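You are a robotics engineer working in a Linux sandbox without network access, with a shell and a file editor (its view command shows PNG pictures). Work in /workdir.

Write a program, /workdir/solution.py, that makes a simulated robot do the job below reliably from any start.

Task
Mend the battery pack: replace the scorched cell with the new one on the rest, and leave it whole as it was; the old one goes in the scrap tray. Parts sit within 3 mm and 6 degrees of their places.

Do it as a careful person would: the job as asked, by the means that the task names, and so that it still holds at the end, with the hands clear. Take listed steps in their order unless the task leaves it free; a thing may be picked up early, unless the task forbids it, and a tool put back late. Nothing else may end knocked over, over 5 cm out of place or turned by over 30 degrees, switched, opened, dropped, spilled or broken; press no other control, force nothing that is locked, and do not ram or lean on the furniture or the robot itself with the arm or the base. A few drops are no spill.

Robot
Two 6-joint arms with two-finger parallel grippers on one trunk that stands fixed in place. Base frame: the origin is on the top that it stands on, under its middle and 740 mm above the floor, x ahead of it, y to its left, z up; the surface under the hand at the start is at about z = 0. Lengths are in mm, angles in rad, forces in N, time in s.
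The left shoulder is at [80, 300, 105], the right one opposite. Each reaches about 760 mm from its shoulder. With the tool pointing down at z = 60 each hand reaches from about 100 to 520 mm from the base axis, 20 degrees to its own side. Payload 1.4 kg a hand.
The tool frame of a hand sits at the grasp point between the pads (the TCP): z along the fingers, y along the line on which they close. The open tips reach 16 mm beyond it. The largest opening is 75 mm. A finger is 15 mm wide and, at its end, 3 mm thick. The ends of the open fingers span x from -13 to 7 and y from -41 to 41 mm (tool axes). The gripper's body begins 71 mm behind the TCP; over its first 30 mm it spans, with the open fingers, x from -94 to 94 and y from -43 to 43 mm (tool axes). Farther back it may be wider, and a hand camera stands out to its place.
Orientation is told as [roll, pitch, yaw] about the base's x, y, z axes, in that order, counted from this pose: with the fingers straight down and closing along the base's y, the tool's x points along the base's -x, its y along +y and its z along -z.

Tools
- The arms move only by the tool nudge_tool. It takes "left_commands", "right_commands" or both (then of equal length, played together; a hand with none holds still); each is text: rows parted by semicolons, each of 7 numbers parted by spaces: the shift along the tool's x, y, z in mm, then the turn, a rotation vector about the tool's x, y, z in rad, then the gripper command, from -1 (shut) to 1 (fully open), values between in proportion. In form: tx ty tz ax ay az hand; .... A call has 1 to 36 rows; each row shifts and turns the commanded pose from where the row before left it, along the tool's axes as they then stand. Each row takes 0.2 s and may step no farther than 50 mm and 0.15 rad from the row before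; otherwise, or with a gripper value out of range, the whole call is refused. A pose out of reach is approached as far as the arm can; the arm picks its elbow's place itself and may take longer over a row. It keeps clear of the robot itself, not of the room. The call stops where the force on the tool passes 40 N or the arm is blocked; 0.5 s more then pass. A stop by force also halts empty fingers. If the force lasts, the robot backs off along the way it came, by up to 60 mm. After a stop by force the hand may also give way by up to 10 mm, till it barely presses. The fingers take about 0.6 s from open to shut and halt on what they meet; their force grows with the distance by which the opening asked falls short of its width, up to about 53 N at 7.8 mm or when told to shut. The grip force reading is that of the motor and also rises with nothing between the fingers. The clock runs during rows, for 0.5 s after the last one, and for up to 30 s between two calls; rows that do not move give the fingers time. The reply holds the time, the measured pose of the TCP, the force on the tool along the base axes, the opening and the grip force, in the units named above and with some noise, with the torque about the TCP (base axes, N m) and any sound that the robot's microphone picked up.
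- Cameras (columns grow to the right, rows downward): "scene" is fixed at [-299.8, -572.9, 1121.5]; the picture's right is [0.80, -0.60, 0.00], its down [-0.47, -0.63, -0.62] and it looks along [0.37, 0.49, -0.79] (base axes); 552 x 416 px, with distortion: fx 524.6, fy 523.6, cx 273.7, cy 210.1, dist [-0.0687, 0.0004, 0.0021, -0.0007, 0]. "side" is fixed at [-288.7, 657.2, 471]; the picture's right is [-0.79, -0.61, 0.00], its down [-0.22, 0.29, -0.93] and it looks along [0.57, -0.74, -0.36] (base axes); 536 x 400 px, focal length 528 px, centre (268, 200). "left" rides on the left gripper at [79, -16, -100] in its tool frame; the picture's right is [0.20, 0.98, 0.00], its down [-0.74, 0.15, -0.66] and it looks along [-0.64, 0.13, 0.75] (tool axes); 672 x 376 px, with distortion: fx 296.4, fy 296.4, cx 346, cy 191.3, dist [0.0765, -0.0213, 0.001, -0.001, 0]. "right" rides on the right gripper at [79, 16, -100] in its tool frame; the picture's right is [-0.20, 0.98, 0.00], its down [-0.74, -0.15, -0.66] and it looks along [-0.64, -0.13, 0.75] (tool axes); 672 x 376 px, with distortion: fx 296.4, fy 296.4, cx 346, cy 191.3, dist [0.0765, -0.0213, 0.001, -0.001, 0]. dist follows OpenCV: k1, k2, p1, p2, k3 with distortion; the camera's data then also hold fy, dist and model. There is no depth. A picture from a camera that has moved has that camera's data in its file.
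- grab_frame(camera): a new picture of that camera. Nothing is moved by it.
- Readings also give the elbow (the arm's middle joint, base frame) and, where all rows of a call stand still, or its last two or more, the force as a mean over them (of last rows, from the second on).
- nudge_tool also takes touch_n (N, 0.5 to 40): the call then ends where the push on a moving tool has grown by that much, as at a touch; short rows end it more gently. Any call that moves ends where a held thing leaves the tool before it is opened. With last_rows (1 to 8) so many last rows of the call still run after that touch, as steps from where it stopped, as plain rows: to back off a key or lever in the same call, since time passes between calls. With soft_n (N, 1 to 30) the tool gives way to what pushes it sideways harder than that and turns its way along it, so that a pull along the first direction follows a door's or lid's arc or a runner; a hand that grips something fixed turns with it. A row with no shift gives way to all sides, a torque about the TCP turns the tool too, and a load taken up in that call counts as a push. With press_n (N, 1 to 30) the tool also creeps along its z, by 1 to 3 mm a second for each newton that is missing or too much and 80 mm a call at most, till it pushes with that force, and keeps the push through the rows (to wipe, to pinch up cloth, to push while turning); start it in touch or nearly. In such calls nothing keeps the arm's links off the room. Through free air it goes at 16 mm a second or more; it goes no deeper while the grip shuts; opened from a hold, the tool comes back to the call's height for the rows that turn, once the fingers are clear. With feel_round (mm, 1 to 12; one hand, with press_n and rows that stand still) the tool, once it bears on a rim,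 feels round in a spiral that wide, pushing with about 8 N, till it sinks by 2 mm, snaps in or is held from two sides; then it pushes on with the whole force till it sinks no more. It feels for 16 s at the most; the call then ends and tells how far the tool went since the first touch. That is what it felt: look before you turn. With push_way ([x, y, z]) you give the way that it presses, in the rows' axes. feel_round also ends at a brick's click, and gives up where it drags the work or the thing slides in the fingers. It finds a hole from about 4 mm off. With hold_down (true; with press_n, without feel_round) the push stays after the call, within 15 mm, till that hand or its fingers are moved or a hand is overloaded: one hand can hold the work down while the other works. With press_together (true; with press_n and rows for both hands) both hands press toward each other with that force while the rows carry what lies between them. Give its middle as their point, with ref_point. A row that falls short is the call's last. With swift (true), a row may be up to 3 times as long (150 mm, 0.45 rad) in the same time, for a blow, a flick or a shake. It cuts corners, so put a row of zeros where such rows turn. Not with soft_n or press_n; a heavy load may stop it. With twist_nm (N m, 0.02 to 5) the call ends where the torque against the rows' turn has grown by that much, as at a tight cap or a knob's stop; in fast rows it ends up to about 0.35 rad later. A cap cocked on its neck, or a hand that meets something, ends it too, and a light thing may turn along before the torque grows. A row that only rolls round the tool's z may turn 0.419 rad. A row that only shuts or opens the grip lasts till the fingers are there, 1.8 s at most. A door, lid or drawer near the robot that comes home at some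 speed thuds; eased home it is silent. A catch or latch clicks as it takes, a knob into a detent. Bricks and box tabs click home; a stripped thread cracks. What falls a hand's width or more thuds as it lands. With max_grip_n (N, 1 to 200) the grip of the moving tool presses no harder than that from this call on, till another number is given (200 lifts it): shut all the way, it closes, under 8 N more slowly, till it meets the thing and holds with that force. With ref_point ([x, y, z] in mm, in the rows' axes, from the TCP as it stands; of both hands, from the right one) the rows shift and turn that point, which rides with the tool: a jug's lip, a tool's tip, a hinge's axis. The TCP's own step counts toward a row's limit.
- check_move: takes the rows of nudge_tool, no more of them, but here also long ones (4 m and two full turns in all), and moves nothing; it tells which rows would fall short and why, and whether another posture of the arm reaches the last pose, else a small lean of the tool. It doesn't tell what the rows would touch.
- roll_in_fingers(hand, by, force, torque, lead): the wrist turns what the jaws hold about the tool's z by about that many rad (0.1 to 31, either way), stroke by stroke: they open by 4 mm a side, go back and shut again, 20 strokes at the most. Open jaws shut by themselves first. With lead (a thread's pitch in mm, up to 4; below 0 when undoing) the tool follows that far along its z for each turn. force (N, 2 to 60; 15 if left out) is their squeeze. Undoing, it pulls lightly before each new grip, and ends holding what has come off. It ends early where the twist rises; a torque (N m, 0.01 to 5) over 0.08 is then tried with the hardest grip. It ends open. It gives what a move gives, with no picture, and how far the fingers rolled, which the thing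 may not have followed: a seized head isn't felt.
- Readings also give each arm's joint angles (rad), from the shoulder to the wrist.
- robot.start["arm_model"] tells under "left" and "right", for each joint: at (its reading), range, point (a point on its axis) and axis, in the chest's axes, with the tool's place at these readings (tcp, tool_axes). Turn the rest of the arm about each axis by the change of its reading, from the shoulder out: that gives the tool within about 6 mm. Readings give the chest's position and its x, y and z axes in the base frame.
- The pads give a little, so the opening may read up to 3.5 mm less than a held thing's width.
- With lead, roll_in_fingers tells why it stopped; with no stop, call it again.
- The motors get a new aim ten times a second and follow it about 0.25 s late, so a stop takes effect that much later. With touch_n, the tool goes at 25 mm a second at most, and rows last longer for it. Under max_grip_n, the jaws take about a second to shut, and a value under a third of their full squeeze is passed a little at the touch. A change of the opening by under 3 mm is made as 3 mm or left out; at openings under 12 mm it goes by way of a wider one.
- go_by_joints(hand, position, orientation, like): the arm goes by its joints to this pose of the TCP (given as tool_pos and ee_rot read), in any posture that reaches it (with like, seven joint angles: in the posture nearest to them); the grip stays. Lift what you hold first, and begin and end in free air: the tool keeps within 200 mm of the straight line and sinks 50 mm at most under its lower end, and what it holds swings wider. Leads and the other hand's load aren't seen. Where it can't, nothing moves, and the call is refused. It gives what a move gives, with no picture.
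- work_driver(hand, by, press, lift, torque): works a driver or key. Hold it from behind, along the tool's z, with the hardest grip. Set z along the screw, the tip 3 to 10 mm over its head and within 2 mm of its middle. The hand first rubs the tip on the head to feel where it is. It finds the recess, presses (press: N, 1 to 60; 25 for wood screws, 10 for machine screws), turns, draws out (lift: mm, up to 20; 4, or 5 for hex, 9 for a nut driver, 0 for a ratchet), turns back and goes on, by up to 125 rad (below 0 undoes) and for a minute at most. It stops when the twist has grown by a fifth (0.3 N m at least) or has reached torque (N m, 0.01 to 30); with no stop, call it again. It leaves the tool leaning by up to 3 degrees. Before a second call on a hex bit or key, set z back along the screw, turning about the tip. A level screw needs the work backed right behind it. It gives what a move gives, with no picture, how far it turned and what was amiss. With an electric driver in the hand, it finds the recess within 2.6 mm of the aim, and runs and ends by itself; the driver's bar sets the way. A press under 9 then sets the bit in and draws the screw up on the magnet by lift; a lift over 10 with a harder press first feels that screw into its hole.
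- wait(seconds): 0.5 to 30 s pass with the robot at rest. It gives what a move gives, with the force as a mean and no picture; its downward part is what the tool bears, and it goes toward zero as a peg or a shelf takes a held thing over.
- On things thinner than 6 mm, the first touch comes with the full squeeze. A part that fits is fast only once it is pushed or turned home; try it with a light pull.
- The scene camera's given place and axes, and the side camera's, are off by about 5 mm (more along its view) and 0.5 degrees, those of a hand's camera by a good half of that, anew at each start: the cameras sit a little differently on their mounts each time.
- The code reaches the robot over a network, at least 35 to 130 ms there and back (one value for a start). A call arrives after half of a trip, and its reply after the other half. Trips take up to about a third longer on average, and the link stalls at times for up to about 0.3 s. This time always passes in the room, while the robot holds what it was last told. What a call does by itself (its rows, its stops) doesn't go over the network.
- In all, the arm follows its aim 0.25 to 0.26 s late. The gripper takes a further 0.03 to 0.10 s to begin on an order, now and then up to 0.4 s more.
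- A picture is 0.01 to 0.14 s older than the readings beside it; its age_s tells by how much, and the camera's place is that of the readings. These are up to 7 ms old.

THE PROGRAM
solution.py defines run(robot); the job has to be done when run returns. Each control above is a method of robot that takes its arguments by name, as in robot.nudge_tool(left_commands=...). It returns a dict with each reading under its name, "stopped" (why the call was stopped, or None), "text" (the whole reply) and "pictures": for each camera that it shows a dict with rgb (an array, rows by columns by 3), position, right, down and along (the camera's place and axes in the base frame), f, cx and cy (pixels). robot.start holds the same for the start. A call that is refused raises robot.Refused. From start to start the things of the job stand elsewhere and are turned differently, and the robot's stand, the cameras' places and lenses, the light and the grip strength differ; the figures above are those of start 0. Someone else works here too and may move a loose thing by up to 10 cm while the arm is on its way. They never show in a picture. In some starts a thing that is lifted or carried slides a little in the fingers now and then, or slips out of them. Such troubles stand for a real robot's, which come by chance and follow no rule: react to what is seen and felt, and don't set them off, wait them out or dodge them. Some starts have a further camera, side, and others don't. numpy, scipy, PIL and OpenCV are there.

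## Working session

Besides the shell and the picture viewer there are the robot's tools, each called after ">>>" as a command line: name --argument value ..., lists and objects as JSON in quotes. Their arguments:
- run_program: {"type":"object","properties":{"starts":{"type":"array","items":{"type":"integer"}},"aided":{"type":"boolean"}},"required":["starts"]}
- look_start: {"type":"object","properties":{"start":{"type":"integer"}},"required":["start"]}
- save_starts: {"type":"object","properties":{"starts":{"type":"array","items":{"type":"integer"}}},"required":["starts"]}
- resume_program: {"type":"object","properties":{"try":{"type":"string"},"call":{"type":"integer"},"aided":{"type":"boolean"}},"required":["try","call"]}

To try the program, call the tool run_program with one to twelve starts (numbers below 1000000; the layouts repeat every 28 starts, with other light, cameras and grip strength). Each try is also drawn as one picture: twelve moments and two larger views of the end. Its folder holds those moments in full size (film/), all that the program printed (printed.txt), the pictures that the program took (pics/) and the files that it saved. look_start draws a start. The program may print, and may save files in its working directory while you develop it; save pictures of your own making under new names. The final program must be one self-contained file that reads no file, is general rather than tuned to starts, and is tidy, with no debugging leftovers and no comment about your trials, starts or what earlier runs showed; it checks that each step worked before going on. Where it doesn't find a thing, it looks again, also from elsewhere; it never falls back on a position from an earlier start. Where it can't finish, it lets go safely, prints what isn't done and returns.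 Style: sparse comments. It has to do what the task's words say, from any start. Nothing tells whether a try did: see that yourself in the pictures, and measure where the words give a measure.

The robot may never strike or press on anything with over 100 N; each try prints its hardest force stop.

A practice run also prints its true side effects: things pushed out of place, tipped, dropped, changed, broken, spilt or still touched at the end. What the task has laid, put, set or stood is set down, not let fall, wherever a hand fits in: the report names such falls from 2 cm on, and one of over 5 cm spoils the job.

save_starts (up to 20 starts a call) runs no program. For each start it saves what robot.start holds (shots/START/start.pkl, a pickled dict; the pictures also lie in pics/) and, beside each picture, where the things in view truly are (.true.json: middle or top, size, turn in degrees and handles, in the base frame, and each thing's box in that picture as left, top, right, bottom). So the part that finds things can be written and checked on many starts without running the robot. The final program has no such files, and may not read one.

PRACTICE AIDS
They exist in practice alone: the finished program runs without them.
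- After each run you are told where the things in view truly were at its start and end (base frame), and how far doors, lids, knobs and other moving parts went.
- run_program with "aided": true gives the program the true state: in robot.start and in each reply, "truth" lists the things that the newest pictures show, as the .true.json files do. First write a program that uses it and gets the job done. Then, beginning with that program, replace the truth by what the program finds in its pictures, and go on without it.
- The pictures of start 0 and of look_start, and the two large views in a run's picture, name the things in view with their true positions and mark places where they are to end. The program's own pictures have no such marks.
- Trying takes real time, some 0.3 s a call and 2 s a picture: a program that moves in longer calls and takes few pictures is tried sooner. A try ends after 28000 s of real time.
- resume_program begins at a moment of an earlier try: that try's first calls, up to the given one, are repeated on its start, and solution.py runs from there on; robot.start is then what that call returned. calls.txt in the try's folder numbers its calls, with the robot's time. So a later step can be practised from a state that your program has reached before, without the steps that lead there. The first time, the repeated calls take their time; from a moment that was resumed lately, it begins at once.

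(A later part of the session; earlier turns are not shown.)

>>> run_program --starts '[3088,3093,3094,3076,3077,3078,3079,3080,3081,3082,3083,3084]' --aided false

```text
start 3088: the program ran to its end; ended at 613 s after 303 calls; force stops 0; side effects: none; picture: runs/084_start3088/film.png
truly, at the start (base frame, mm): battery shell middle [467.0, 37.0, 8.0], turned -89.0 degrees; cell middle [435.0, 239.0, 9.0], turned 60.0 degrees; battery lid middle [460.0, 37.0, 15.0], turned -89.0 degrees; lid clip middle [459.0, 141.0, 15.0], turned -89.0 degrees; lid clip middle [462.0, -67.0, 15.0], turned -89.0 degrees; scrap tray top [357.0, -220.0, 4.0], turned 33.0 degrees; scrap tray middle [357.0, -220.0, 14.0], turned 33.0 degrees; rest middle [370.0, 160.0, 7.0], turned -90.0 degrees; orange keycap middle [331.0, 422.0, 12.0], turned -90.0 degrees; red keycap middle [273.0, 422.0, 12.0], turned -90.0 degrees; thumb nut middle [390.0, 480.0, 12.0], turned 0.0 degrees; switch plate middle [450.0, 480.0, 16.0], turned -90.0 degrees; keycap board middle [365.0, 480.0, 7.0], turned -90.0 degrees; purple keycap middle [331.0, 480.0, 12.0], turned -90.0 degrees; leaflet middle [627.0, -91.0, 133.0], turned -91.0 degrees; keypad case middle [350.0, 720.0, 15.0], turned -90.0 degrees
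truly, at the end (base frame, mm): battery shell middle [464.0, 35.0, 8.0], turned -90.0 degrees; cell middle [457.0, 1.0, 12.0], turned -90.0 degrees; battery lid middle [458.0, 35.0, 15.0], turned -90.0 degrees; lid clip middle [458.0, 139.0, 15.0], turned -90.0 degrees; lid clip middle [458.0, -69.0, 15.0], turned -90.0 degrees; scorched cell middle [358.0, -220.0, 13.0], turned -177.0 degrees; scrap tray top [357.0, -220.0, 4.0], turned 33.0 degrees; scrap tray middle [357.0, -220.0, 14.0], turned 33.0 degrees
The pack is mended.

start 3093: the program ran to its end; ended at 766 s after 366 calls; force stops 0; side effects: none; picture: runs/084_start3093/film.png
truly, at the start (base frame, mm): battery shell middle [373.0, 203.0, 8.0], turned -170.0 degrees; cell middle [440.0, 405.0, 9.0], turned -48.0 degrees; battery lid middle [372.0, 209.0, 15.0], turned -170.0 degrees; lid clip middle [475.0, 227.0, 15.0], turned -170.0 degrees; lid clip middle [270.0, 192.0, 15.0], turned -170.0 degrees; scrap tray top [152.0, 71.0, 4.0], turned -87.0 degrees; rest middle [516.0, 346.0, 7.0], turned -135.0 degrees; leaflet middle [520.0, 2.0, 133.0], turned -140.0 degrees; scrap tray middle [152.0, 71.0, 14.0], turned -87.0 degrees; orange keycap middle [674.0, 559.0, 12.0], turned -135.0 degrees; red keycap middle [633.0, 600.0, 12.0], turned -135.0 degrees
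truly, at the end (base frame, mm): battery shell middle [371.0, 201.0, 8.0], turned -170.0 degrees; cell middle [336.0, 202.0, 12.0], turned -170.0 degrees; battery lid middle [369.0, 207.0, 15.0], turned -170.0 degrees; lid clip middle [472.0, 225.0, 15.0], turned -170.0 degrees; lid clip middle [267.0, 189.0, 15.0], turned -170.0 degrees; scorched cell middle [152.0, 72.0, 13.0], turned -26.0 degrees; scrap tray top [152.0, 71.0, 4.0], turned -87.0 degrees
Could not put in the new cell this time: the pack is not where it was.
Could not put on a clip this time: the clip has moved.
Could not put on a clip this time: the right hand was held up.
Could not put on a clip this time: the right hand was held up.
The pack is mended.

start 3094: the program ran to its end; ended at 740 s after 373 calls; force stops 0; side effects: none; picture: runs/084_start3094/film.png
truly, at the start (base frame, mm): battery shell middle [280.0, -103.0, 8.0], turned -13.0 degrees; cell middle [150.0, 136.0, 9.0], turned 162.0 degrees; battery lid middle [278.0, -110.0, 15.0], turned -13.0 degrees; lid clip middle [177.0, -86.0, 15.0], turned -13.0 degrees; lid clip middle [380.0, -133.0, 15.0], turned -13.0 degrees; scrap tray top [473.0, -271.0, 4.0], turned -24.0 degrees; scrap tray middle [473.0, -271.0, 14.0], turned -24.0 degrees; leaflet middle [454.0, 53.0, 133.0], turned -42.0 degrees; rest middle [78.0, 92.0, 7.0], turned -45.0 degrees
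truly, at the end (base frame, mm): battery shell middle [279.0, -103.0, 8.0], turned -13.0 degrees; cell middle [311.0, -117.0, 12.0], turned -13.0 degrees; battery lid middle [278.0, -110.0, 15.0], turned -13.0 degrees; lid clip middle [176.0, -86.0, 15.0], turned -13.0 degrees; lid clip middle [379.0, -133.0, 15.0], turned -14.0 degrees; scorched cell middle [473.0, -270.0, 13.0], turned 65.0 degrees; scrap tray top [473.0, -271.0, 4.0], turned -24.0 degrees
Could not put in the new cell this time: the left hand lost its load.
Could not put in the new cell this time: the left hand lost its load.
Could not put in the new cell this time: the new cell is not where it was.
The pack is mended.

start 3076: the program ran to its end; ended at 636 s after 311 calls; force stops 0; side effects: none; picture: runs/084_start3076/film.png
truly, at the start (base frame, mm): battery shell middle [168.0, -78.0, 8.0], turned -80.0 degrees; cell middle [360.0, -63.0, 9.0], turned 176.0 degrees; battery lid middle [162.0, -79.0, 15.0], turned -80.0 degrees; lid clip middle [145.0, 24.0, 15.0], turned -80.0 degrees; lid clip middle [179.0, -182.0, 15.0], turned -80.0 degrees; scrap tray top [306.0, -298.0, 4.0], turned 95.0 degrees; leaflet middle [525.0, -211.0, 133.0], turned -86.0 degrees; scrap tray middle [306.0, -298.0, 14.0], turned 95.0 degrees; switch plate middle [400.0, 430.0, 16.0], turned -90.0 degrees; orange keycap middle [281.0, 372.0, 12.0], turned -90.0 degrees; thumb nut middle [340.0, 430.0, 12.0], turned 0.0 degrees; keycap board middle [315.0, 430.0, 7.0], turned -90.0 degrees; purple keycap middle [281.0, 430.0, 12.0], turned -90.0 degrees; red keycap middle [223.0, 372.0, 12.0], turned -90.0 degrees; rest middle [320.0, 110.0, 7.0], turned -90.0 degrees; blue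 keycap middle [223.0, 430.0, 12.0], turned -90.0 degrees
truly, at the end (base frame, mm): battery shell middle [166.0, -77.0, 8.0], turned -80.0 degrees; cell middle [165.0, -112.0, 12.0], turned -80.0 degrees; battery lid middle [160.0, -78.0, 15.0], turned -80.0 degrees; lid clip middle [142.0, 25.0, 15.0], turned -80.0 degrees; lid clip middle [177.0, -180.0, 15.0], turned -80.0 degrees; scrap tray top [306.0, -298.0, 4.0], turned 95.0 degrees; red keycap middle [223.0, 372.0, 12.0], turned -90.0 degrees; orange keycap middle [281.0, 372.0, 12.0], turned -90.0 degrees; scrap tray middle [306.0, -298.0, 14.0], turned 95.0 degrees
Could not lay the scorched cell in the tray this time: the scrap tray has to be reached another way.
Could not put in the new cell this time: the new cell is not home.
The pack is mended.

start 3077: the program ran to its end; ended at 617 s after 307 calls; force stops 0; side effects: none; picture: runs/084_start3077/film.png
truly, at the start (base frame, mm): battery shell middle [199.0, -76.0, 8.0], turned -52.0 degrees; cell middle [288.0, 212.0, 9.0], turned 111.0 degrees; battery lid middle [194.0, -80.0, 15.0], turned -52.0 degrees; lid clip middle [130.0, 2.0, 15.0], turned -52.0 degrees; lid clip middle [259.0, -161.0, 15.0], turned -52.0 degrees; scrap tray top [397.0, -297.0, 4.0], turned -80.0 degrees; scrap tray middle [397.0, -297.0, 14.0], turned -80.0 degrees; rest middle [370.0, 160.0, 7.0], turned -90.0 degrees; orange keycap middle [331.0, 422.0, 12.0], turned -90.0 degrees; thumb nut middle [390.0, 480.0, 12.0], turned 0.0 degrees; switch plate middle [450.0, 480.0, 16.0], turned -90.0 degrees; keycap board middle [365.0, 480.0, 7.0], turned -90.0 degrees; purple keycap middle [331.0, 480.0, 12.0], turned -90.0 degrees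; leaflet middle [636.0, -78.0, 133.0], turned -91.0 degrees; keypad case middle [350.0, 720.0, 15.0], turned -90.0 degrees
truly, at the end (base frame, mm): battery shell middle [195.0, -76.0, 8.0], turned -51.0 degrees; cell middle [125.0, 0.0, 12.0], turned -51.0 degrees; cell middle [168.0, -54.0, 12.0], turned -51.0 degrees; cell middle [211.0, -107.0, 12.0], turned -51.0 degrees; cell middle [254.0, -161.0, 12.0], turned -51.0 degrees; battery lid middle [190.0, -81.0, 15.0], turned -51.0 degrees; lid clip middle [125.0, 1.0, 15.0], turned -51.0 degrees; lid clip middle [255.0, -162.0, 15.0], turned -51.0 degrees; scorched cell middle [398.0, -299.0, 13.0], turned 102.0 degrees; scrap tray top [397.0, -297.0, 4.0], turned -80.0 degrees
The pack is mended.

start 3078: the program ran to its end; ended at 626 s after 315 calls; force stops 0; side effects: none; picture: runs/084_start3078/film.png
truly, at the start (base frame, mm): battery shell middle [188.0, -30.0, 8.0], turned -60.0 degrees; cell middle [508.0, 320.0, 9.0], turned -29.0 degrees; battery lid middle [183.0, -33.0, 15.0], turned -60.0 degrees; lid clip middle [131.0, 57.0, 15.0], turned -60.0 degrees; lid clip middle [235.0, -123.0, 15.0], turned -60.0 degrees; scrap tray top [369.0, -202.0, 4.0], turned 103.0 degrees; rest middle [370.0, 260.0, 7.0], turned -90.0 degrees; scrap tray middle [369.0, -202.0, 14.0], turned 103.0 degrees; orange keycap middle [331.0, 522.0, 12.0], turned -90.0 degrees; red keycap middle [273.0, 522.0, 12.0], turned -90.0 degrees; thumb nut middle [390.0, 580.0, 12.0], turned 0.0 degrees; switch plate middle [450.0, 580.0, 16.0], turned -90.0 degrees; keycap board middle [365.0, 580.0, 7.0], turned -90.0 degrees; leaflet middle [585.0, -40.0, 133.0], turned -103.0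 degrees; purple keycap middle [331.0, 580.0, 12.0], turned -90.0 degrees
truly, at the end (base frame, mm): battery shell middle [189.0, -29.0, 8.0], turned -60.0 degrees; cell middle [200.0, -63.0, 12.0], turned -60.0 degrees; battery lid middle [183.0, -33.0, 15.0], turned -60.0 degrees; lid clip middle [131.0, 57.0, 15.0], turned -59.0 degrees; lid clip middle [235.0, -123.0, 15.0], turned -60.0 degrees; scorched cell middle [372.0, -202.0, 13.0], turned -167.0 degrees; scrap tray top [369.0, -202.0, 4.0], turned 103.0 degrees
Could not put in the new cell this time: the new cell is not home.
The pack is mended.

start 3079: the program ran to its end; ended at 592 s after 303 calls; force stops 0; side effects: none; picture: runs/084_start3079/film.png
truly, at the start (base frame, mm): battery shell middle [425.0, -124.0, 8.0], turned -93.0 degrees; cell middle [366.0, 144.0, 9.0], turned -49.0 degrees; battery lid middle [419.0, -124.0, 15.0], turned -93.0 degrees; lid clip middle [425.0, -20.0, 15.0], turned -93.0 degrees; lid clip middle [413.0, -227.0, 15.0], turned -93.0 degrees; scrap tray top [239.0, -152.0, 4.0], turned -121.0 degrees; rest middle [370.0, 260.0, 7.0], turned -90.0 degrees; scrap tray middle [239.0, -152.0, 14.0], turned -121.0 degrees; orange keycap middle [331.0, 522.0, 12.0], turned -90.0 degrees; red keycap middle [273.0, 522.0, 12.0], turned -90.0 degrees; leaflet middle [610.0, -89.0, 133.0], turned -95.0 degrees; thumb nut middle [390.0, 580.0, 12.0], turned 0.0 degrees; switch plate middle [450.0, 580.0, 16.0], turned -90.0 degrees; keycap board middle [365.0, 580.0, 7.0], turned -90.0 degrees; purple keycap middle [331.0, 580.0, 12.0], turned -90.0 degrees; blue keycap middle [273.0, 580.0, 12.0], turned -90.0 degrees
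truly, at the end (base frame, mm): battery shell middle [420.0, -122.0, 8.0], turned -93.0 degrees; cell middle [411.0, -156.0, 12.0], turned -93.0 degrees; battery lid middle [413.0, -122.0, 15.0], turned -93.0 degrees; lid clip middle [419.0, -18.0, 15.0], turned -94.0 degrees; lid clip middle [407.0, -226.0, 15.0], turned -92.0 degrees; scorched cell middle [238.0, -154.0, 13.0], turned -90.0 degrees; scrap tray top [239.0, -152.0, 4.0], turned -121.0 degrees
The pack is mended.

start 3080: the program ran to its end; ended at 576 s after 287 calls; force stops 0; side effects: none; picture: runs/084_start3080/film.png
truly, at the start (base frame, mm): battery shell middle [135.0, 2.0, 8.0], turned -81.0 degrees; cell middle [338.0, 193.0, 9.0], turned 94.0 degrees; battery lid middle [128.0, 0.0, 15.0], turned -81.0 degrees; lid clip middle [112.0, 103.0, 15.0], turned -81.0 degrees; lid clip middle [145.0, -102.0, 15.0], turned -81.0 degrees; scrap tray top [300.0, -164.0, 4.0], turned -54.0 degrees; rest middle [270.0, 260.0, 7.0], turned -90.0 degrees; scrap tray middle [300.0, -164.0, 14.0], turned -54.0 degrees; switch plate middle [350.0, 580.0, 16.0], turned -90.0 degrees; leaflet middle [517.0, 4.0, 133.0], turned -93.0 degrees; keycap board middle [265.0, 580.0, 7.0], turned -90.0 degrees; green keycap middle [231.0, 638.0, 12.0], turned -90.0 degrees
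truly, at the end (base frame, mm): battery shell middle [137.0, 2.0, 8.0], turned -81.0 degrees; cell middle [136.0, -33.0, 12.0], turned -80.0 degrees; battery lid middle [130.0, 0.0, 15.0], turned -81.0 degrees; lid clip middle [114.0, 103.0, 15.0], turned -81.0 degrees; lid clip middle [148.0, -102.0, 15.0], turned -80.0 degrees; scorched cell middle [298.0, -162.0, 13.0], turned 126.0 degrees; scrap tray top [300.0, -164.0, 4.0], turned -54.0 degrees; rest middle [270.0, 260.0, 7.0], turned -90.0 degrees; scrap tray middle [300.0, -164.0, 14.0], turned -54.0 degrees
The pack is mended.

start 3081: the program ran to its end; ended at 625 s after 311 calls; force stops 0; side effects: none; picture: runs/084_start3081/film.png
truly, at the start (base frame, mm): battery shell middle [221.0, -15.0, 8.0], turned -35.0 degrees; cell middle [72.0, 129.0, 9.0], turned 25.0 degrees; battery lid middle [217.0, -20.0, 15.0], turned -35.0 degrees; lid clip middle [132.0, 39.0, 15.0], turned -35.0 degrees; lid clip middle [303.0, -79.0, 15.0], turned -35.0 degrees; scrap tray top [286.0, -288.0, 4.0], turned -125.0 degrees; scrap tray middle [286.0, -288.0, 14.0], turned -125.0 degrees; rest middle [270.0, 260.0, 7.0], turned -90.0 degrees; leaflet middle [523.0, -34.0, 133.0], turned -89.0 degrees; orange keycap middle [231.0, 522.0, 12.0], turned -90.0 degrees; switch plate middle [350.0, 580.0, 16.0], turned -90.0 degrees; thumb nut middle [290.0, 580.0, 12.0], turned 0.0 degrees; keycap board middle [265.0, 580.0, 7.0], turned -90.0 degrees; red keycap middle [173.0, 522.0, 12.0], turned -90.0 degrees; purple keycap middle [231.0, 580.0, 12.0], turned -90.0 degrees; blue keycap middle [173.0, 580.0, 12.0], turned -90.0 degrees
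truly, at the end (base frame, mm): battery shell middle [221.0, -14.0, 8.0], turned -34.0 degrees; cell middle [246.0, -39.0, 12.0], turned -34.0 degrees; battery lid middle [217.0, -19.0, 15.0], turned -34.0 degrees; lid clip middle [132.0, 39.0, 15.0], turned -34.0 degrees; lid clip middle [303.0, -78.0, 15.0], turned -34.0 degrees; scorched cell middle [282.0, -285.0, 13.0], turned -94.0 degrees; scrap tray top [286.0, -288.0, 4.0], turned -125.0 degrees; rest middle [270.0, 260.0, 7.0], turned -90.0 degrees
The pack is mended.

start 3082: the program ran to its end; ended at 631 s after 335 calls; force stops 0; side effects: none; picture: runs/084_start3082/film.png
truly, at the start (base frame, mm): battery shell middle [368.0, -134.0, 8.0], turned -58.0 degrees; cell middle [323.0, 219.0, 9.0], turned 2.0 degrees; battery lid middle [362.0, -137.0, 15.0], turned -58.0 degrees; lid clip middle [308.0, -48.0, 15.0], turned -58.0 degrees; lid clip middle [417.0, -226.0, 15.0], turned -58.0 degrees; scrap tray top [391.0, -379.0, 4.0], turned -93.0 degrees; scrap tray middle [391.0, -379.0, 14.0], turned -93.0 degrees; switch plate middle [400.0, 430.0, 16.0], turned -90.0 degrees; orange keycap middle [281.0, 372.0, 12.0], turned -90.0 degrees; thumb nut middle [340.0, 430.0, 12.0], turned 0.0 degrees; keycap board middle [315.0, 430.0, 7.0], turned -90.0 degrees; purple keycap middle [281.0, 430.0, 12.0], turned -90.0 degrees; red keycap middle [223.0, 372.0, 12.0], turned -90.0 degrees; rest middle [320.0, 110.0, 7.0], turned -90.0 degrees; leaflet middle [592.0, -139.0, 133.0], turned -89.0 degrees; blue keycap middle [223.0, 430.0, 12.0], turned -90.0 degrees
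truly, at the end (base frame, mm): battery shell middle [365.0, -132.0, 8.0], turned -58.0 degrees; cell middle [377.0, -165.0, 12.0], turned -58.0 degrees; battery lid middle [360.0, -136.0, 15.0], turned -58.0 degrees; lid clip middle [305.0, -48.0, 15.0], turned -58.0 degrees; lid clip middle [414.0, -224.0, 15.0], turned -57.0 degrees; scorched cell middle [391.0, -379.0, 13.0], turned -93.0 degrees; scrap tray top [391.0, -379.0, 4.0], turned -93.0 degrees; red keycap middle [223.0, 372.0, 12.0], turned -90.0 degrees; orange keycap middle [281.0, 372.0, 12.0], turned -90.0 degrees; blue keycap middle [223.0, 430.0, 12.0], turned -90.0 degrees; purple keycap middle [281.0, 430.0, 12.0], turned -90.0 degrees
Could not put on a clip this time: a clip did not snap home.
The pack is mended.

start 3083: the program ran to its end; ended at 674 s after 320 calls; force stops 0; side effects: none; picture: runs/084_start3083/film.png
truly, at the start (base frame, mm): battery shell middle [251.0, -122.0, 8.0], turned -3.0 degrees; cell middle [179.0, 66.0, 9.0], turned -69.0 degrees; battery lid middle [250.0, -128.0, 15.0], turned -3.0 degrees; lid clip middle [146.0, -122.0, 15.0], turned -3.0 degrees; lid clip middle [354.0, -134.0, 15.0], turned -3.0 degrees; scrap tray top [494.0, -271.0, 4.0], turned -65.0 degrees; scrap tray middle [494.0, -271.0, 14.0], turned -65.0 degrees; leaflet middle [483.0, 53.0, 133.0], turned -44.0 degrees; rest middle [78.0, 92.0, 7.0], turned -45.0 degrees
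truly, at the end (base frame, mm): battery shell middle [251.0, -123.0, 8.0], turned -4.0 degrees; cell middle [284.0, -131.0, 12.0], turned -4.0 degrees; battery lid middle [251.0, -129.0, 15.0], turned -4.0 degrees; lid clip middle [147.0, -122.0, 15.0], turned -4.0 degrees; lid clip middle [354.0, -136.0, 15.0], turned -4.0 degrees; scorched cell middle [491.0, -276.0, 13.0], turned -34.0 degrees; scrap tray top [494.0, -271.0, 4.0], turned -65.0 degrees
Could not lay the scorched cell in the tray this time: the scorched cell has moved.
The pack is mended.

start 3084: the program ran to its end; ended at 806 s after 416 calls; force stops 0; side effects: none; picture: runs/084_start3084/film.png
truly, at the start (base frame, mm): battery shell middle [304.0, -145.0, 8.0], turned -73.0 degrees; cell middle [433.0, 94.0, 9.0], turned 151.0 degrees; battery lid middle [298.0, -147.0, 15.0], turned -73.0 degrees; lid clip middle [267.0, -48.0, 15.0], turned -73.0 degrees; lid clip middle [329.0, -246.0, 15.0], turned -73.0 degrees; scrap tray top [333.0, -389.0, 4.0], turned 152.0 degrees; orange keycap middle [331.0, 322.0, 12.0], turned -90.0 degrees; thumb nut middle [390.0, 380.0, 12.0], turned 0.0 degrees; switch plate middle [450.0, 380.0, 16.0], turned -90.0 degrees; keycap board middle [365.0, 380.0, 7.0], turned -90.0 degrees; purple keycap middle [331.0, 380.0, 12.0], turned -90.0 degrees; scrap tray middle [333.0, -389.0, 14.0], turned 152.0 degrees; leaflet middle [586.0, -301.0, 133.0], turned -102.0 degrees; blue keycap middle [273.0, 380.0, 12.0], turned -90.0 degrees; green keycap middle [331.0, 438.0, 12.0], turned -90.0 degrees; yellow keycap middle [273.0, 438.0, 12.0], turned -90.0 degrees
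truly, at the end (base frame, mm): battery shell middle [303.0, -144.0, 8.0], turned -73.0 degrees; cell middle [307.0, -179.0, 12.0], turned -73.0 degrees; battery lid middle [296.0, -145.0, 15.0], turned -73.0 degrees; lid clip middle [266.0, -46.0, 15.0], turned -73.0 degrees; lid clip middle [327.0, -245.0, 15.0], turned -73.0 degrees; scorched cell middle [336.0, -390.0, 13.0], turned -119.0 degrees; scrap tray top [333.0, -389.0, 4.0], turned 152.0 degrees; red keycap middle [273.0, 322.0, 12.0], turned -90.0 degrees; blue keycap middle [273.0, 380.0, 12.0], turned -90.0 degrees; orange keycap middle [331.0, 322.0, 12.0], turned -90.0 degrees; purple keycap middle [331.0, 380.0, 12.0], turned -90.0 degrees; scrap tray middle [333.0, -389.0, 14.0], turned 152.0 degrees; yellow keycap middle [273.0, 438.0, 12.0], turned -90.0 degrees
Could not take out the scorched cell this time: the scorched cell did not come out cleanly.
Could not take out the scorched cell this time: the fingers missed the scorched cell.
Could not take out the scorched cell this time: the scorched cell did not come out cleanly.
Could not take out the scorched cell this time: the scorched cell did not come out cleanly.
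The pack is mended.
```

```bash
cd /workdir && cat dev/check.py && cat dev/pm.py && ls runs/084_start3076/pics | tail -12 && ls runs/084_start3076
```

```text
import sys,numpy as np
# per line: start | shell x y yaw | lid x y z yaw | clip | clip | cell | scorched x y | tray x y yaw
for l in sys.stdin:
    if not l.strip(): continue
    p=[[float(v) for v in f.split()] for f in l.split('|')]; sx,sy,sa=p[1]
    def rel(q,o=(sx,sy),a=sa): c,s=np.cos(np.radians(a)),np.sin(np.radians(a)); dx,dy=q[0]-o[0],q[1]-o[1]; return np.array([dx*c+dy*s,-dx*s+dy*c])
    out=[]
    for q,xs,z in zip(p[2:6],([0],[-104,104],[-104,104],[-103.5,-34.5,34.5,103.5]),(15,15,15,12)):
        r=rel(q); out.append('%.1f mm %.0f deg'%(min(np.linalg.norm([r[0]-x,r[1]+6.6,q[2]-z]) for x in xs),abs((q[3]-sa+180)%360-180)))
    print(int(p[0][0]),'lid, clips, cell:',out,'scrap in tray at',rel(p[6],p[7][:2],p[7][2]).round())
import glob,cv2,numpy as np,os,sys
run,a,b=sys.argv[1],int(sys.argv[2]),int(sys.argv[3])
fs=[f for f in sorted(glob.glob('/workdir/runs/%s/pics/*.png'%run)) if a<=int(os.path.basename(f)[:3])<=b]
ims=[]
for f in fs[:24]:
    im=cv2.resize(cv2.imread(f),(400,224),interpolation=cv2.INTER_AREA); cv2.putText(im,os.path.basename(f)[:-4],(4,16),0,.5,(0,255,255),1); ims.append(im)
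while len(ims)%4: ims.append(ims[0]*0)
cv2.imwrite('/workdir/v/a.png',np.vstack([np.hstack(ims[i:i+4]) for i in range(0,len(ims),4)])); print(len(fs))
320_left.json
320_left.png
331_right.json
331_right.png
334_right.json
334_right.png
340_right.json
340_right.png
346_right.json
346_right.png
348_right.json
348_right.png
calls.txt
film
film.png
pics
printed.txt
solution.py
```

View /workdir/runs/084_start3076/film.png

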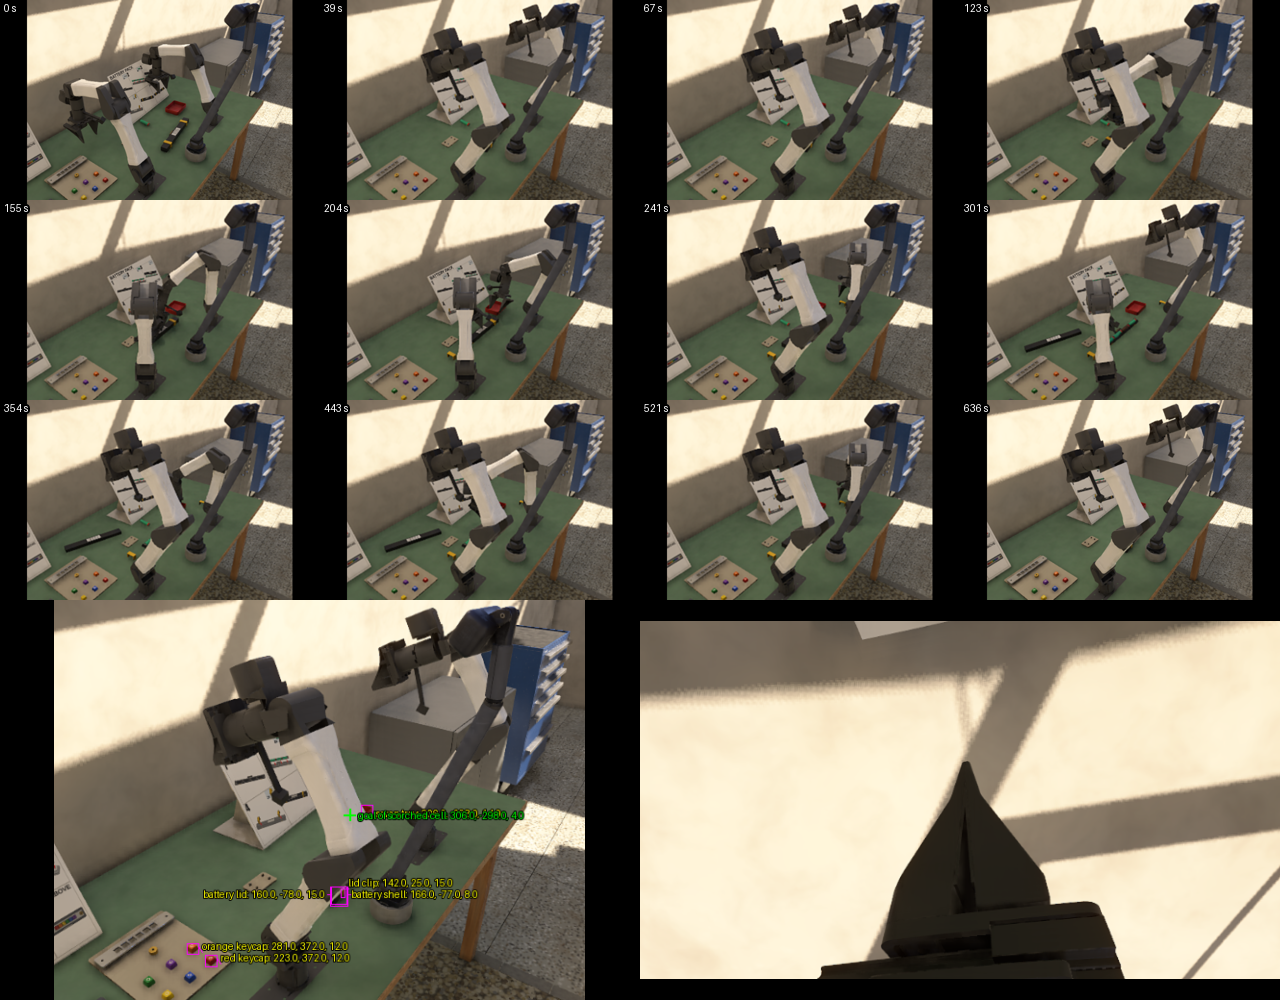

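View /workdir/runs/084_start3076/pics/348_right.png

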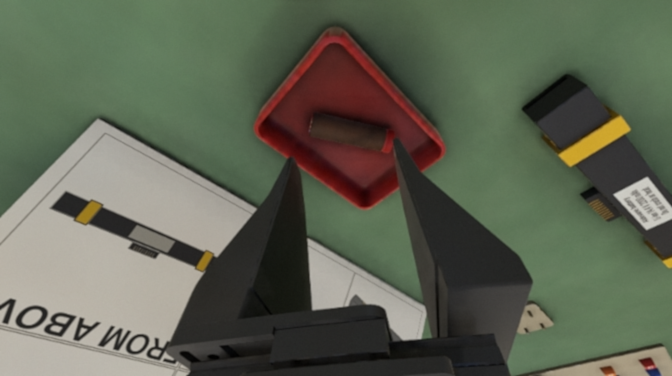

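```bash
cd /workdir && python3 dev/check.py <<'E'
3088|464 35 -90|458 35 15 -90|458 139 15 -90|458 -69 15 -90|457 1 12 -90|358 -220|357 -220 33
3093|371 201 -170|369 207 15 -170|472 225 15 -170|267 189 15 -170|336 202 12 -170|152 72|152 71 -87
3094|279 -103 -13|278 -110 15 -13|176 -86 15 -13|379 -133 15 -14|311 -117 12 -13|473 -270|473 -271 -24
3076|166 -77 -80|160 -78 15 -80|142 25 15 -80|177 -180 15 -80|165 -112 12 -80|0 0|306 -298 95
3077|195 -76 -51|190 -81 15 -51|125 1 15 -51|255 -162 15 -51|211 -107 12 -51|398 -299|397 -297 -80
3078|189 -29 -60|183 -33 15 -60|131 57 15 -59|235 -123 15 -60|200 -63 12 -60|372 -202|369 -202 103
3079|420 -122 -93|413 -122 15 -93|419 -18 15 -94|407 -226 15 -92|411 -156 12 -93|238 -154|239 -152 -121
3080|137 2 -81|130 0 15 -81|114 103 15 -81|148 -102 15 -80|136 -33 12 -80|298 -162|300 -164 -54
3081|221 -14 -34|217 -19 15 -34|132 39 15 -34|303 -78 15 -34|246 -39 12 -34|282 -285|286 -288 -125
3082|365 -132 -58|360 -136 15 -58|305 -48 15 -58|414 -224 15 -57|377 -165 12 -58|391 -379|391 -379 -93
3083|251 -123 -4|251 -129 15 -4|147 -122 15 -4|354 -136 15 -4|284 -131 12 -4|491 -276|494 -271 -65
3084|303 -144 -73|296 -145 15 -73|266 -46 15 -73|327 -245 15 -73|307 -179 12 -73|336 -390|333 -389 152
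E
```

```text
3088 lid, clips, cell: ['0.6 mm 0 deg', '0.6 mm 0 deg', '0.6 mm 0 deg', '0.6 mm 0 deg'] scrap in tray at [ 1. -1.]
3093 lid, clips, cell: ['1.0 mm 0 deg', '0.6 mm 0 deg', '0.6 mm 0 deg', '0.5 mm 0 deg'] scrap in tray at [-1.  0.]
3094 lid, clips, cell: ['0.7 mm 0 deg', '0.2 mm 0 deg', '0.2 mm 1 deg', '0.2 mm 0 deg'] scrap in tray at [-0.  1.]
3076 lid, clips, cell: ['0.5 mm 0 deg', '0.9 mm 0 deg', '0.8 mm 0 deg', '0.5 mm 0 deg'] scrap in tray at [324. 279.]
3077 lid, clips, cell: ['0.9 mm 0 deg', '0.7 mm 0 deg', '1.1 mm 0 deg', '0.6 mm 0 deg'] scrap in tray at [2. 1.]
3078 lid, clips, cell: ['0.8 mm 0 deg', '0.8 mm 1 deg', '0.7 mm 0 deg', '1.0 mm 0 deg'] scrap in tray at [-1. -3.]
3079 lid, clips, cell: ['0.5 mm 0 deg', '0.3 mm 1 deg', '1.1 mm 1 deg', '0.6 mm 0 deg'] scrap in tray at [2. 0.]
3080 lid, clips, cell: ['1.1 mm 0 deg', '0.7 mm 0 deg', '1.3 mm 1 deg', '0.2 mm 1 deg'] scrap in tray at [-3. -0.]
3081 lid, clips, cell: ['0.6 mm 0 deg', '1.0 mm 0 deg', '0.6 mm 0 deg', '0.3 mm 0 deg'] scrap in tray at [-0. -5.]
3082 lid, clips, cell: ['0.8 mm 0 deg', '1.0 mm 0 deg', '0.6 mm 1 deg', '0.7 mm 0 deg'] scrap in tray at [-0.  0.]
3083 lid, clips, cell: ['0.7 mm 0 deg', '0.4 mm 0 deg', '0.9 mm 0 deg', '1.4 mm 0 deg'] scrap in tray at [ 3. -5.]
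3084 lid, clips, cell: ['1.2 mm 0 deg', '0.6 mm 0 deg', '0.4 mm 0 deg', '0.2 mm 0 deg'] scrap in tray at [-3. -1.]
```

>>> run_program --starts '[3085,3086,3087,3089,3090,3091,3092,3095]' --aided false

```text
start 3085: the program ran to its end; ended at 815 s after 385 calls; force stops 0; side effects: none; picture: runs/085_start3085/film.png
truly, at the start (base frame, mm): battery shell middle [377.0, 227.0, 8.0], turned -178.0 degrees; cell middle [561.0, 416.0, 9.0], turned -73.0 degrees; battery lid middle [377.0, 233.0, 15.0], turned -178.0 degrees; lid clip middle [481.0, 236.0, 15.0], turned -178.0 degrees; lid clip middle [273.0, 230.0, 15.0], turned -178.0 degrees; scrap tray top [218.0, 37.0, 4.0], turned -98.0 degrees; rest middle [516.0, 346.0, 7.0], turned -135.0 degrees; leaflet middle [509.0, 11.0, 133.0], turned -133.0 degrees; scrap tray middle [218.0, 37.0, 14.0], turned -98.0 degrees; orange keycap middle [674.0, 559.0, 12.0], turned -135.0 degrees; red keycap middle [633.0, 600.0, 12.0], turned -135.0 degrees
truly, at the end (base frame, mm): battery shell middle [378.0, 227.0, 8.0], turned -179.0 degrees; battery lid middle [378.0, 233.0, 15.0], turned -179.0 degrees; lid clip middle [481.0, 235.0, 15.0], turned -179.0 degrees; lid clip middle [273.0, 231.0, 15.0], turned -179.0 degrees; scorched cell middle [217.0, 35.0, 13.0], turned -129.0 degrees; scrap tray top [218.0, 37.0, 4.0], turned -98.0 degrees
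Could not take off a clip this time: the clip sits too tight.
The pack is mended.

start 3086: the program ran to its end; ended at 544 s after 278 calls; force stops 0; side effects: none; picture: runs/085_start3086/film.png
truly, at the start (base frame, mm): battery shell middle [250.0, -195.0, 8.0], turned -87.0 degrees; cell middle [236.0, 154.0, 9.0], turned -81.0 degrees; battery lid middle [243.0, -195.0, 15.0], turned -87.0 degrees; lid clip middle [237.0, -91.0, 15.0], turned -87.0 degrees; lid clip middle [249.0, -299.0, 15.0], turned -87.0 degrees; scrap tray top [369.0, -66.0, 4.0], turned 4.0 degrees; rest middle [320.0, 210.0, 7.0], turned -90.0 degrees; orange keycap middle [281.0, 472.0, 12.0], turned -90.0 degrees; scrap tray middle [369.0, -66.0, 14.0], turned 4.0 degrees; switch plate middle [400.0, 530.0, 16.0], turned -90.0 degrees; thumb nut middle [340.0, 530.0, 12.0], turned 0.0 degrees; red keycap middle [223.0, 472.0, 12.0], turned -90.0 degrees; keycap board middle [315.0, 530.0, 7.0], turned -90.0 degrees; purple keycap middle [281.0, 530.0, 12.0], turned -90.0 degrees; blue keycap middle [223.0, 530.0, 12.0], turned -90.0 degrees; leaflet middle [591.0, -34.0, 133.0], turned -89.0 degrees
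truly, at the end (base frame, mm): battery shell middle [247.0, -194.0, 8.0], turned -86.0 degrees; battery lid middle [240.0, -195.0, 15.0], turned -86.0 degrees; lid clip middle [234.0, -91.0, 15.0], turned -86.0 degrees; lid clip middle [247.0, -298.0, 15.0], turned -86.0 degrees; scorched cell middle [370.0, -64.0, 13.0], turned -176.0 degrees; scrap tray top [369.0, -66.0, 4.0], turned 4.0 degrees
The pack is mended.

start 3087: the program ran to its end; ended at 617 s after 313 calls; force stops 0; side effects: none; picture: runs/085_start3087/film.png
truly, at the start (base frame, mm): battery shell middle [374.0, 198.0, 8.0], turned -173.0 degrees; cell middle [617.0, 374.0, 9.0], turned -77.0 degrees; battery lid middle [374.0, 204.0, 15.0], turned -173.0 degrees; lid clip middle [477.0, 216.0, 15.0], turned -173.0 degrees; lid clip middle [270.0, 192.0, 15.0], turned -173.0 degrees; scrap tray top [152.0, 39.0, 4.0], turned 167.0 degrees; rest middle [516.0, 346.0, 7.0], turned -135.0 degrees; leaflet middle [533.0, -3.0, 133.0], turned -138.0 degrees; scrap tray middle [152.0, 39.0, 14.0], turned 167.0 degrees; orange keycap middle [674.0, 559.0, 12.0], turned -135.0 degrees; red keycap middle [633.0, 600.0, 12.0], turned -135.0 degrees
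truly, at the end (base frame, mm): battery shell middle [373.0, 198.0, 8.0], turned -174.0 degrees; cell middle [338.0, 201.0, 12.0], turned -174.0 degrees; battery lid middle [373.0, 205.0, 15.0], turned -174.0 degrees; lid clip middle [476.0, 216.0, 15.0], turned -174.0 degrees; lid clip middle [269.0, 193.0, 15.0], turned -174.0 degrees; scorched cell middle [149.0, 38.0, 13.0], turned 46.0 degrees; scrap tray top [152.0, 39.0, 4.0], turned 167.0 degrees
Could not put in the new cell this time: the new cell is not home.
The pack is mended.

start 3089: the program ran to its end; ended at 632 s after 320 calls; force stops 0; side effects: none; picture: runs/085_start3089/film.png
truly, at the start (base frame, mm): battery shell middle [358.0, -49.0, 8.0], turned -47.0 degrees; cell middle [166.0, -139.0, 9.0], turned -74.0 degrees; battery lid middle [353.0, -54.0, 15.0], turned -47.0 degrees; lid clip middle [283.0, 23.0, 15.0], turned -47.0 degrees; lid clip middle [424.0, -130.0, 15.0], turned -47.0 degrees; scrap tray top [278.0, -229.0, 4.0], turned -83.0 degrees; scrap tray middle [278.0, -229.0, 14.0], turned -83.0 degrees; leaflet middle [499.0, 37.0, 133.0], turned -46.0 degrees; rest middle [78.0, 92.0, 7.0], turned -45.0 degrees; switch plate middle [-92.0, 375.0, 16.0], turned -45.0 degrees
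truly, at the end (base frame, mm): battery shell middle [359.0, -48.0, 8.0], turned -47.0 degrees; cell middle [377.0, -78.0, 12.0], turned -47.0 degrees; battery lid middle [354.0, -53.0, 15.0], turned -47.0 degrees; lid clip middle [283.0, 24.0, 15.0], turned -47.0 degrees; lid clip middle [425.0, -128.0, 15.0], turned -47.0 degrees; scorched cell middle [279.0, -229.0, 13.0], turned 127.0 degrees; scrap tray top [278.0, -229.0, 4.0], turned -83.0 degrees; scrap tray middle [278.0, -229.0, 14.0], turned -83.0 degrees
Could not put in the new cell this time: the new cell has moved.
Could not put on the lid this time: the right hand lost its load.
The pack is mended.

start 3090: the program ran to its end; ended at 643 s after 320 calls; force stops 0; side effects: none; picture: runs/085_start3090/film.png
truly, at the start (base frame, mm): battery shell middle [308.0, -137.0, 8.0], turned -119.0 degrees; cell middle [324.0, 131.0, 9.0], turned -133.0 degrees; battery lid middle [302.0, -134.0, 15.0], turned -119.0 degrees; lid clip middle [352.0, -43.0, 15.0], turned -119.0 degrees; lid clip middle [252.0, -225.0, 15.0], turned -119.0 degrees; scrap tray top [325.0, -386.0, 4.0], turned -90.0 degrees; scrap tray middle [325.0, -386.0, 14.0], turned -90.0 degrees; orange keycap middle [331.0, 422.0, 12.0], turned -90.0 degrees; red keycap middle [273.0, 422.0, 12.0], turned -90.0 degrees; thumb nut middle [390.0, 480.0, 12.0], turned 0.0 degrees; switch plate middle [450.0, 480.0, 16.0], turned -90.0 degrees; keycap board middle [365.0, 480.0, 7.0], turned -90.0 degrees; purple keycap middle [331.0, 480.0, 12.0], turned -90.0 degrees; leaflet middle [584.0, -147.0, 133.0], turned -81.0 degrees; rest middle [226.0, 154.0, 7.0], turned -124.0 degrees; blue keycap middle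 [273.0, 480.0, 12.0], turned -90.0 degrees
truly, at the end (base frame, mm): battery shell middle [309.0, -136.0, 8.0], turned -119.0 degrees; battery lid middle [303.0, -133.0, 15.0], turned -119.0 degrees; lid clip middle [353.0, -42.0, 15.0], turned -119.0 degrees; lid clip middle [253.0, -224.0, 15.0], turned -119.0 degrees; scorched cell middle [321.0, -388.0, 13.0], turned -89.0 degrees; scrap tray top [325.0, -386.0, 4.0], turned -90.0 degrees
Could not put the pack back this time: the right hand lost its load.
The pack is mended.

start 3091: the program ran to its end; ended at 632 s after 324 calls; force stops 0; side effects: none; picture: runs/085_start3091/film.png
truly, at the start (base frame, mm): battery shell middle [415.0, 174.0, 8.0], turned -66.0 degrees; cell middle [189.0, 244.0, 9.0], turned 92.0 degrees; battery lid middle [409.0, 172.0, 15.0], turned -66.0 degrees; lid clip middle [366.0, 266.0, 15.0], turned -66.0 degrees; lid clip middle [452.0, 77.0, 15.0], turned -66.0 degrees; scrap tray top [454.0, -89.0, 4.0], turned -103.0 degrees; rest middle [370.0, 460.0, 7.0], turned -90.0 degrees; leaflet middle [629.0, 238.0, 133.0], turned -90.0 degrees; scrap tray middle [454.0, -89.0, 14.0], turned -103.0 degrees
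truly, at the end (base frame, mm): battery shell middle [412.0, 174.0, 8.0], turned -66.0 degrees; cell middle [420.0, 141.0, 12.0], turned -66.0 degrees; battery lid middle [406.0, 171.0, 15.0], turned -66.0 degrees; lid clip middle [364.0, 266.0, 15.0], turned -66.0 degrees; lid clip middle [449.0, 77.0, 15.0], turned -65.0 degrees; scorched cell middle [456.0, -84.0, 13.0], turned -72.0 degrees; scrap tray top [455.0, -89.0, 4.0], turned -103.0 degrees
Could not take out the scorched cell this time: the right hand lost its load.
Could not take up the fallen scorched cell this time: a pose is out of reach.
The pack is mended.

start 3092: the program ran to its end; ended at 706 s after 364 calls; force stops 0; side effects: none; picture: runs/085_start3092/film.png
truly, at the start (base frame, mm): battery shell middle [417.0, -17.0, 8.0], turned -119.0 degrees; cell middle [518.0, 329.0, 9.0], turned -139.0 degrees; battery lid middle [411.0, -14.0, 15.0], turned -119.0 degrees; lid clip middle [462.0, 77.0, 15.0], turned -119.0 degrees; lid clip middle [361.0, -105.0, 15.0], turned -119.0 degrees; scrap tray top [388.0, -283.0, 4.0], turned -65.0 degrees; scrap tray middle [388.0, -283.0, 14.0], turned -65.0 degrees; rest middle [370.0, 260.0, 7.0], turned -90.0 degrees; orange keycap middle [331.0, 522.0, 12.0], turned -90.0 degrees; red keycap middle [273.0, 522.0, 12.0], turned -90.0 degrees; thumb nut middle [390.0, 580.0, 12.0], turned 0.0 degrees; switch plate middle [450.0, 580.0, 16.0], turned -90.0 degrees; keycap board middle [365.0, 580.0, 7.0], turned -90.0 degrees; purple keycap middle [331.0, 580.0, 12.0], turned -90.0 degrees; blue keycap middle [273.0, 580.0, 12.0], turned -90.0 degrees; leaflet middle [635.0, -27.0, 133.0], turned -92.0 degrees
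truly, at the end (base frame, mm): battery shell middle [415.0, -15.0, 8.0], turned -119.0 degrees; cell middle [392.0, -42.0, 12.0], turned -119.0 degrees; battery lid middle [409.0, -12.0, 15.0], turned -119.0 degrees; lid clip middle [460.0, 79.0, 15.0], turned -120.0 degrees; lid clip middle [359.0, -103.0, 15.0], turned -119.0 degrees; scorched cell middle [387.0, -279.0, 13.0], turned -93.0 degrees; scrap tray top [388.0, -283.0, 4.0], turned -65.0 degrees; rest middle [370.0, 260.0, 7.0], turned -90.0 degrees; scrap tray middle [388.0, -283.0, 14.0], turned -65.0 degrees
Could not put in the new cell this time: the new cell is not home.
Could not put on the lid this time: the lid is not where it was.
The pack is mended.

start 3095: the program ran to its end; ended at 628 s after 306 calls; force stops 0; side effects: none; picture: runs/085_start3095/film.png
truly, at the start (base frame, mm): battery shell middle [276.0, -232.0, 8.0], turned -114.0 degrees; cell middle [279.0, -13.0, 9.0], turned 153.0 degrees; battery lid middle [270.0, -229.0, 15.0], turned -114.0 degrees; lid clip middle [312.0, -134.0, 15.0], turned -114.0 degrees; lid clip middle [228.0, -324.0, 15.0], turned -114.0 degrees; scrap tray top [354.0, -490.0, 4.0], turned -106.0 degrees; orange keycap middle [331.0, 322.0, 12.0], turned -90.0 degrees; thumb nut middle [390.0, 380.0, 12.0], turned 0.0 degrees; switch plate middle [450.0, 380.0, 16.0], turned -90.0 degrees; keycap board middle [365.0, 380.0, 7.0], turned -90.0 degrees; purple keycap middle [331.0, 380.0, 12.0], turned -90.0 degrees; leaflet middle [548.0, -220.0, 133.0], turned -89.0 degrees; red keycap middle [273.0, 322.0, 12.0], turned -90.0 degrees; blue keycap middle [273.0, 380.0, 12.0], turned -90.0 degrees; green keycap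 middle [331.0, 438.0, 12.0], turned -90.0 degrees; yellow keycap middle [273.0, 438.0, 12.0], turned -90.0 degrees
truly, at the end (base frame, mm): battery shell middle [275.0, -231.0, 8.0], turned -114.0 degrees; cell middle [255.0, -260.0, 12.0], turned -113.0 degrees; battery lid middle [269.0, -228.0, 15.0], turned -114.0 degrees; lid clip middle [310.0, -134.0, 15.0], turned -114.0 degrees; lid clip middle [227.0, -324.0, 15.0], turned -114.0 degrees; scorched cell middle [353.0, -488.0, 13.0], turned -136.0 degrees; scrap tray top [353.0, -489.0, 4.0], turned -106.0 degrees; red keycap middle [273.0, 322.0, 12.0], turned -90.0 degrees; blue keycap middle [273.0, 380.0, 12.0], turned -90.0 degrees; orange keycap middle [331.0, 322.0, 12.0], turned -90.0 degrees
Could not lay the scorched cell in the tray this time: the scrap tray has to be reached another way.
The pack is mended.
```

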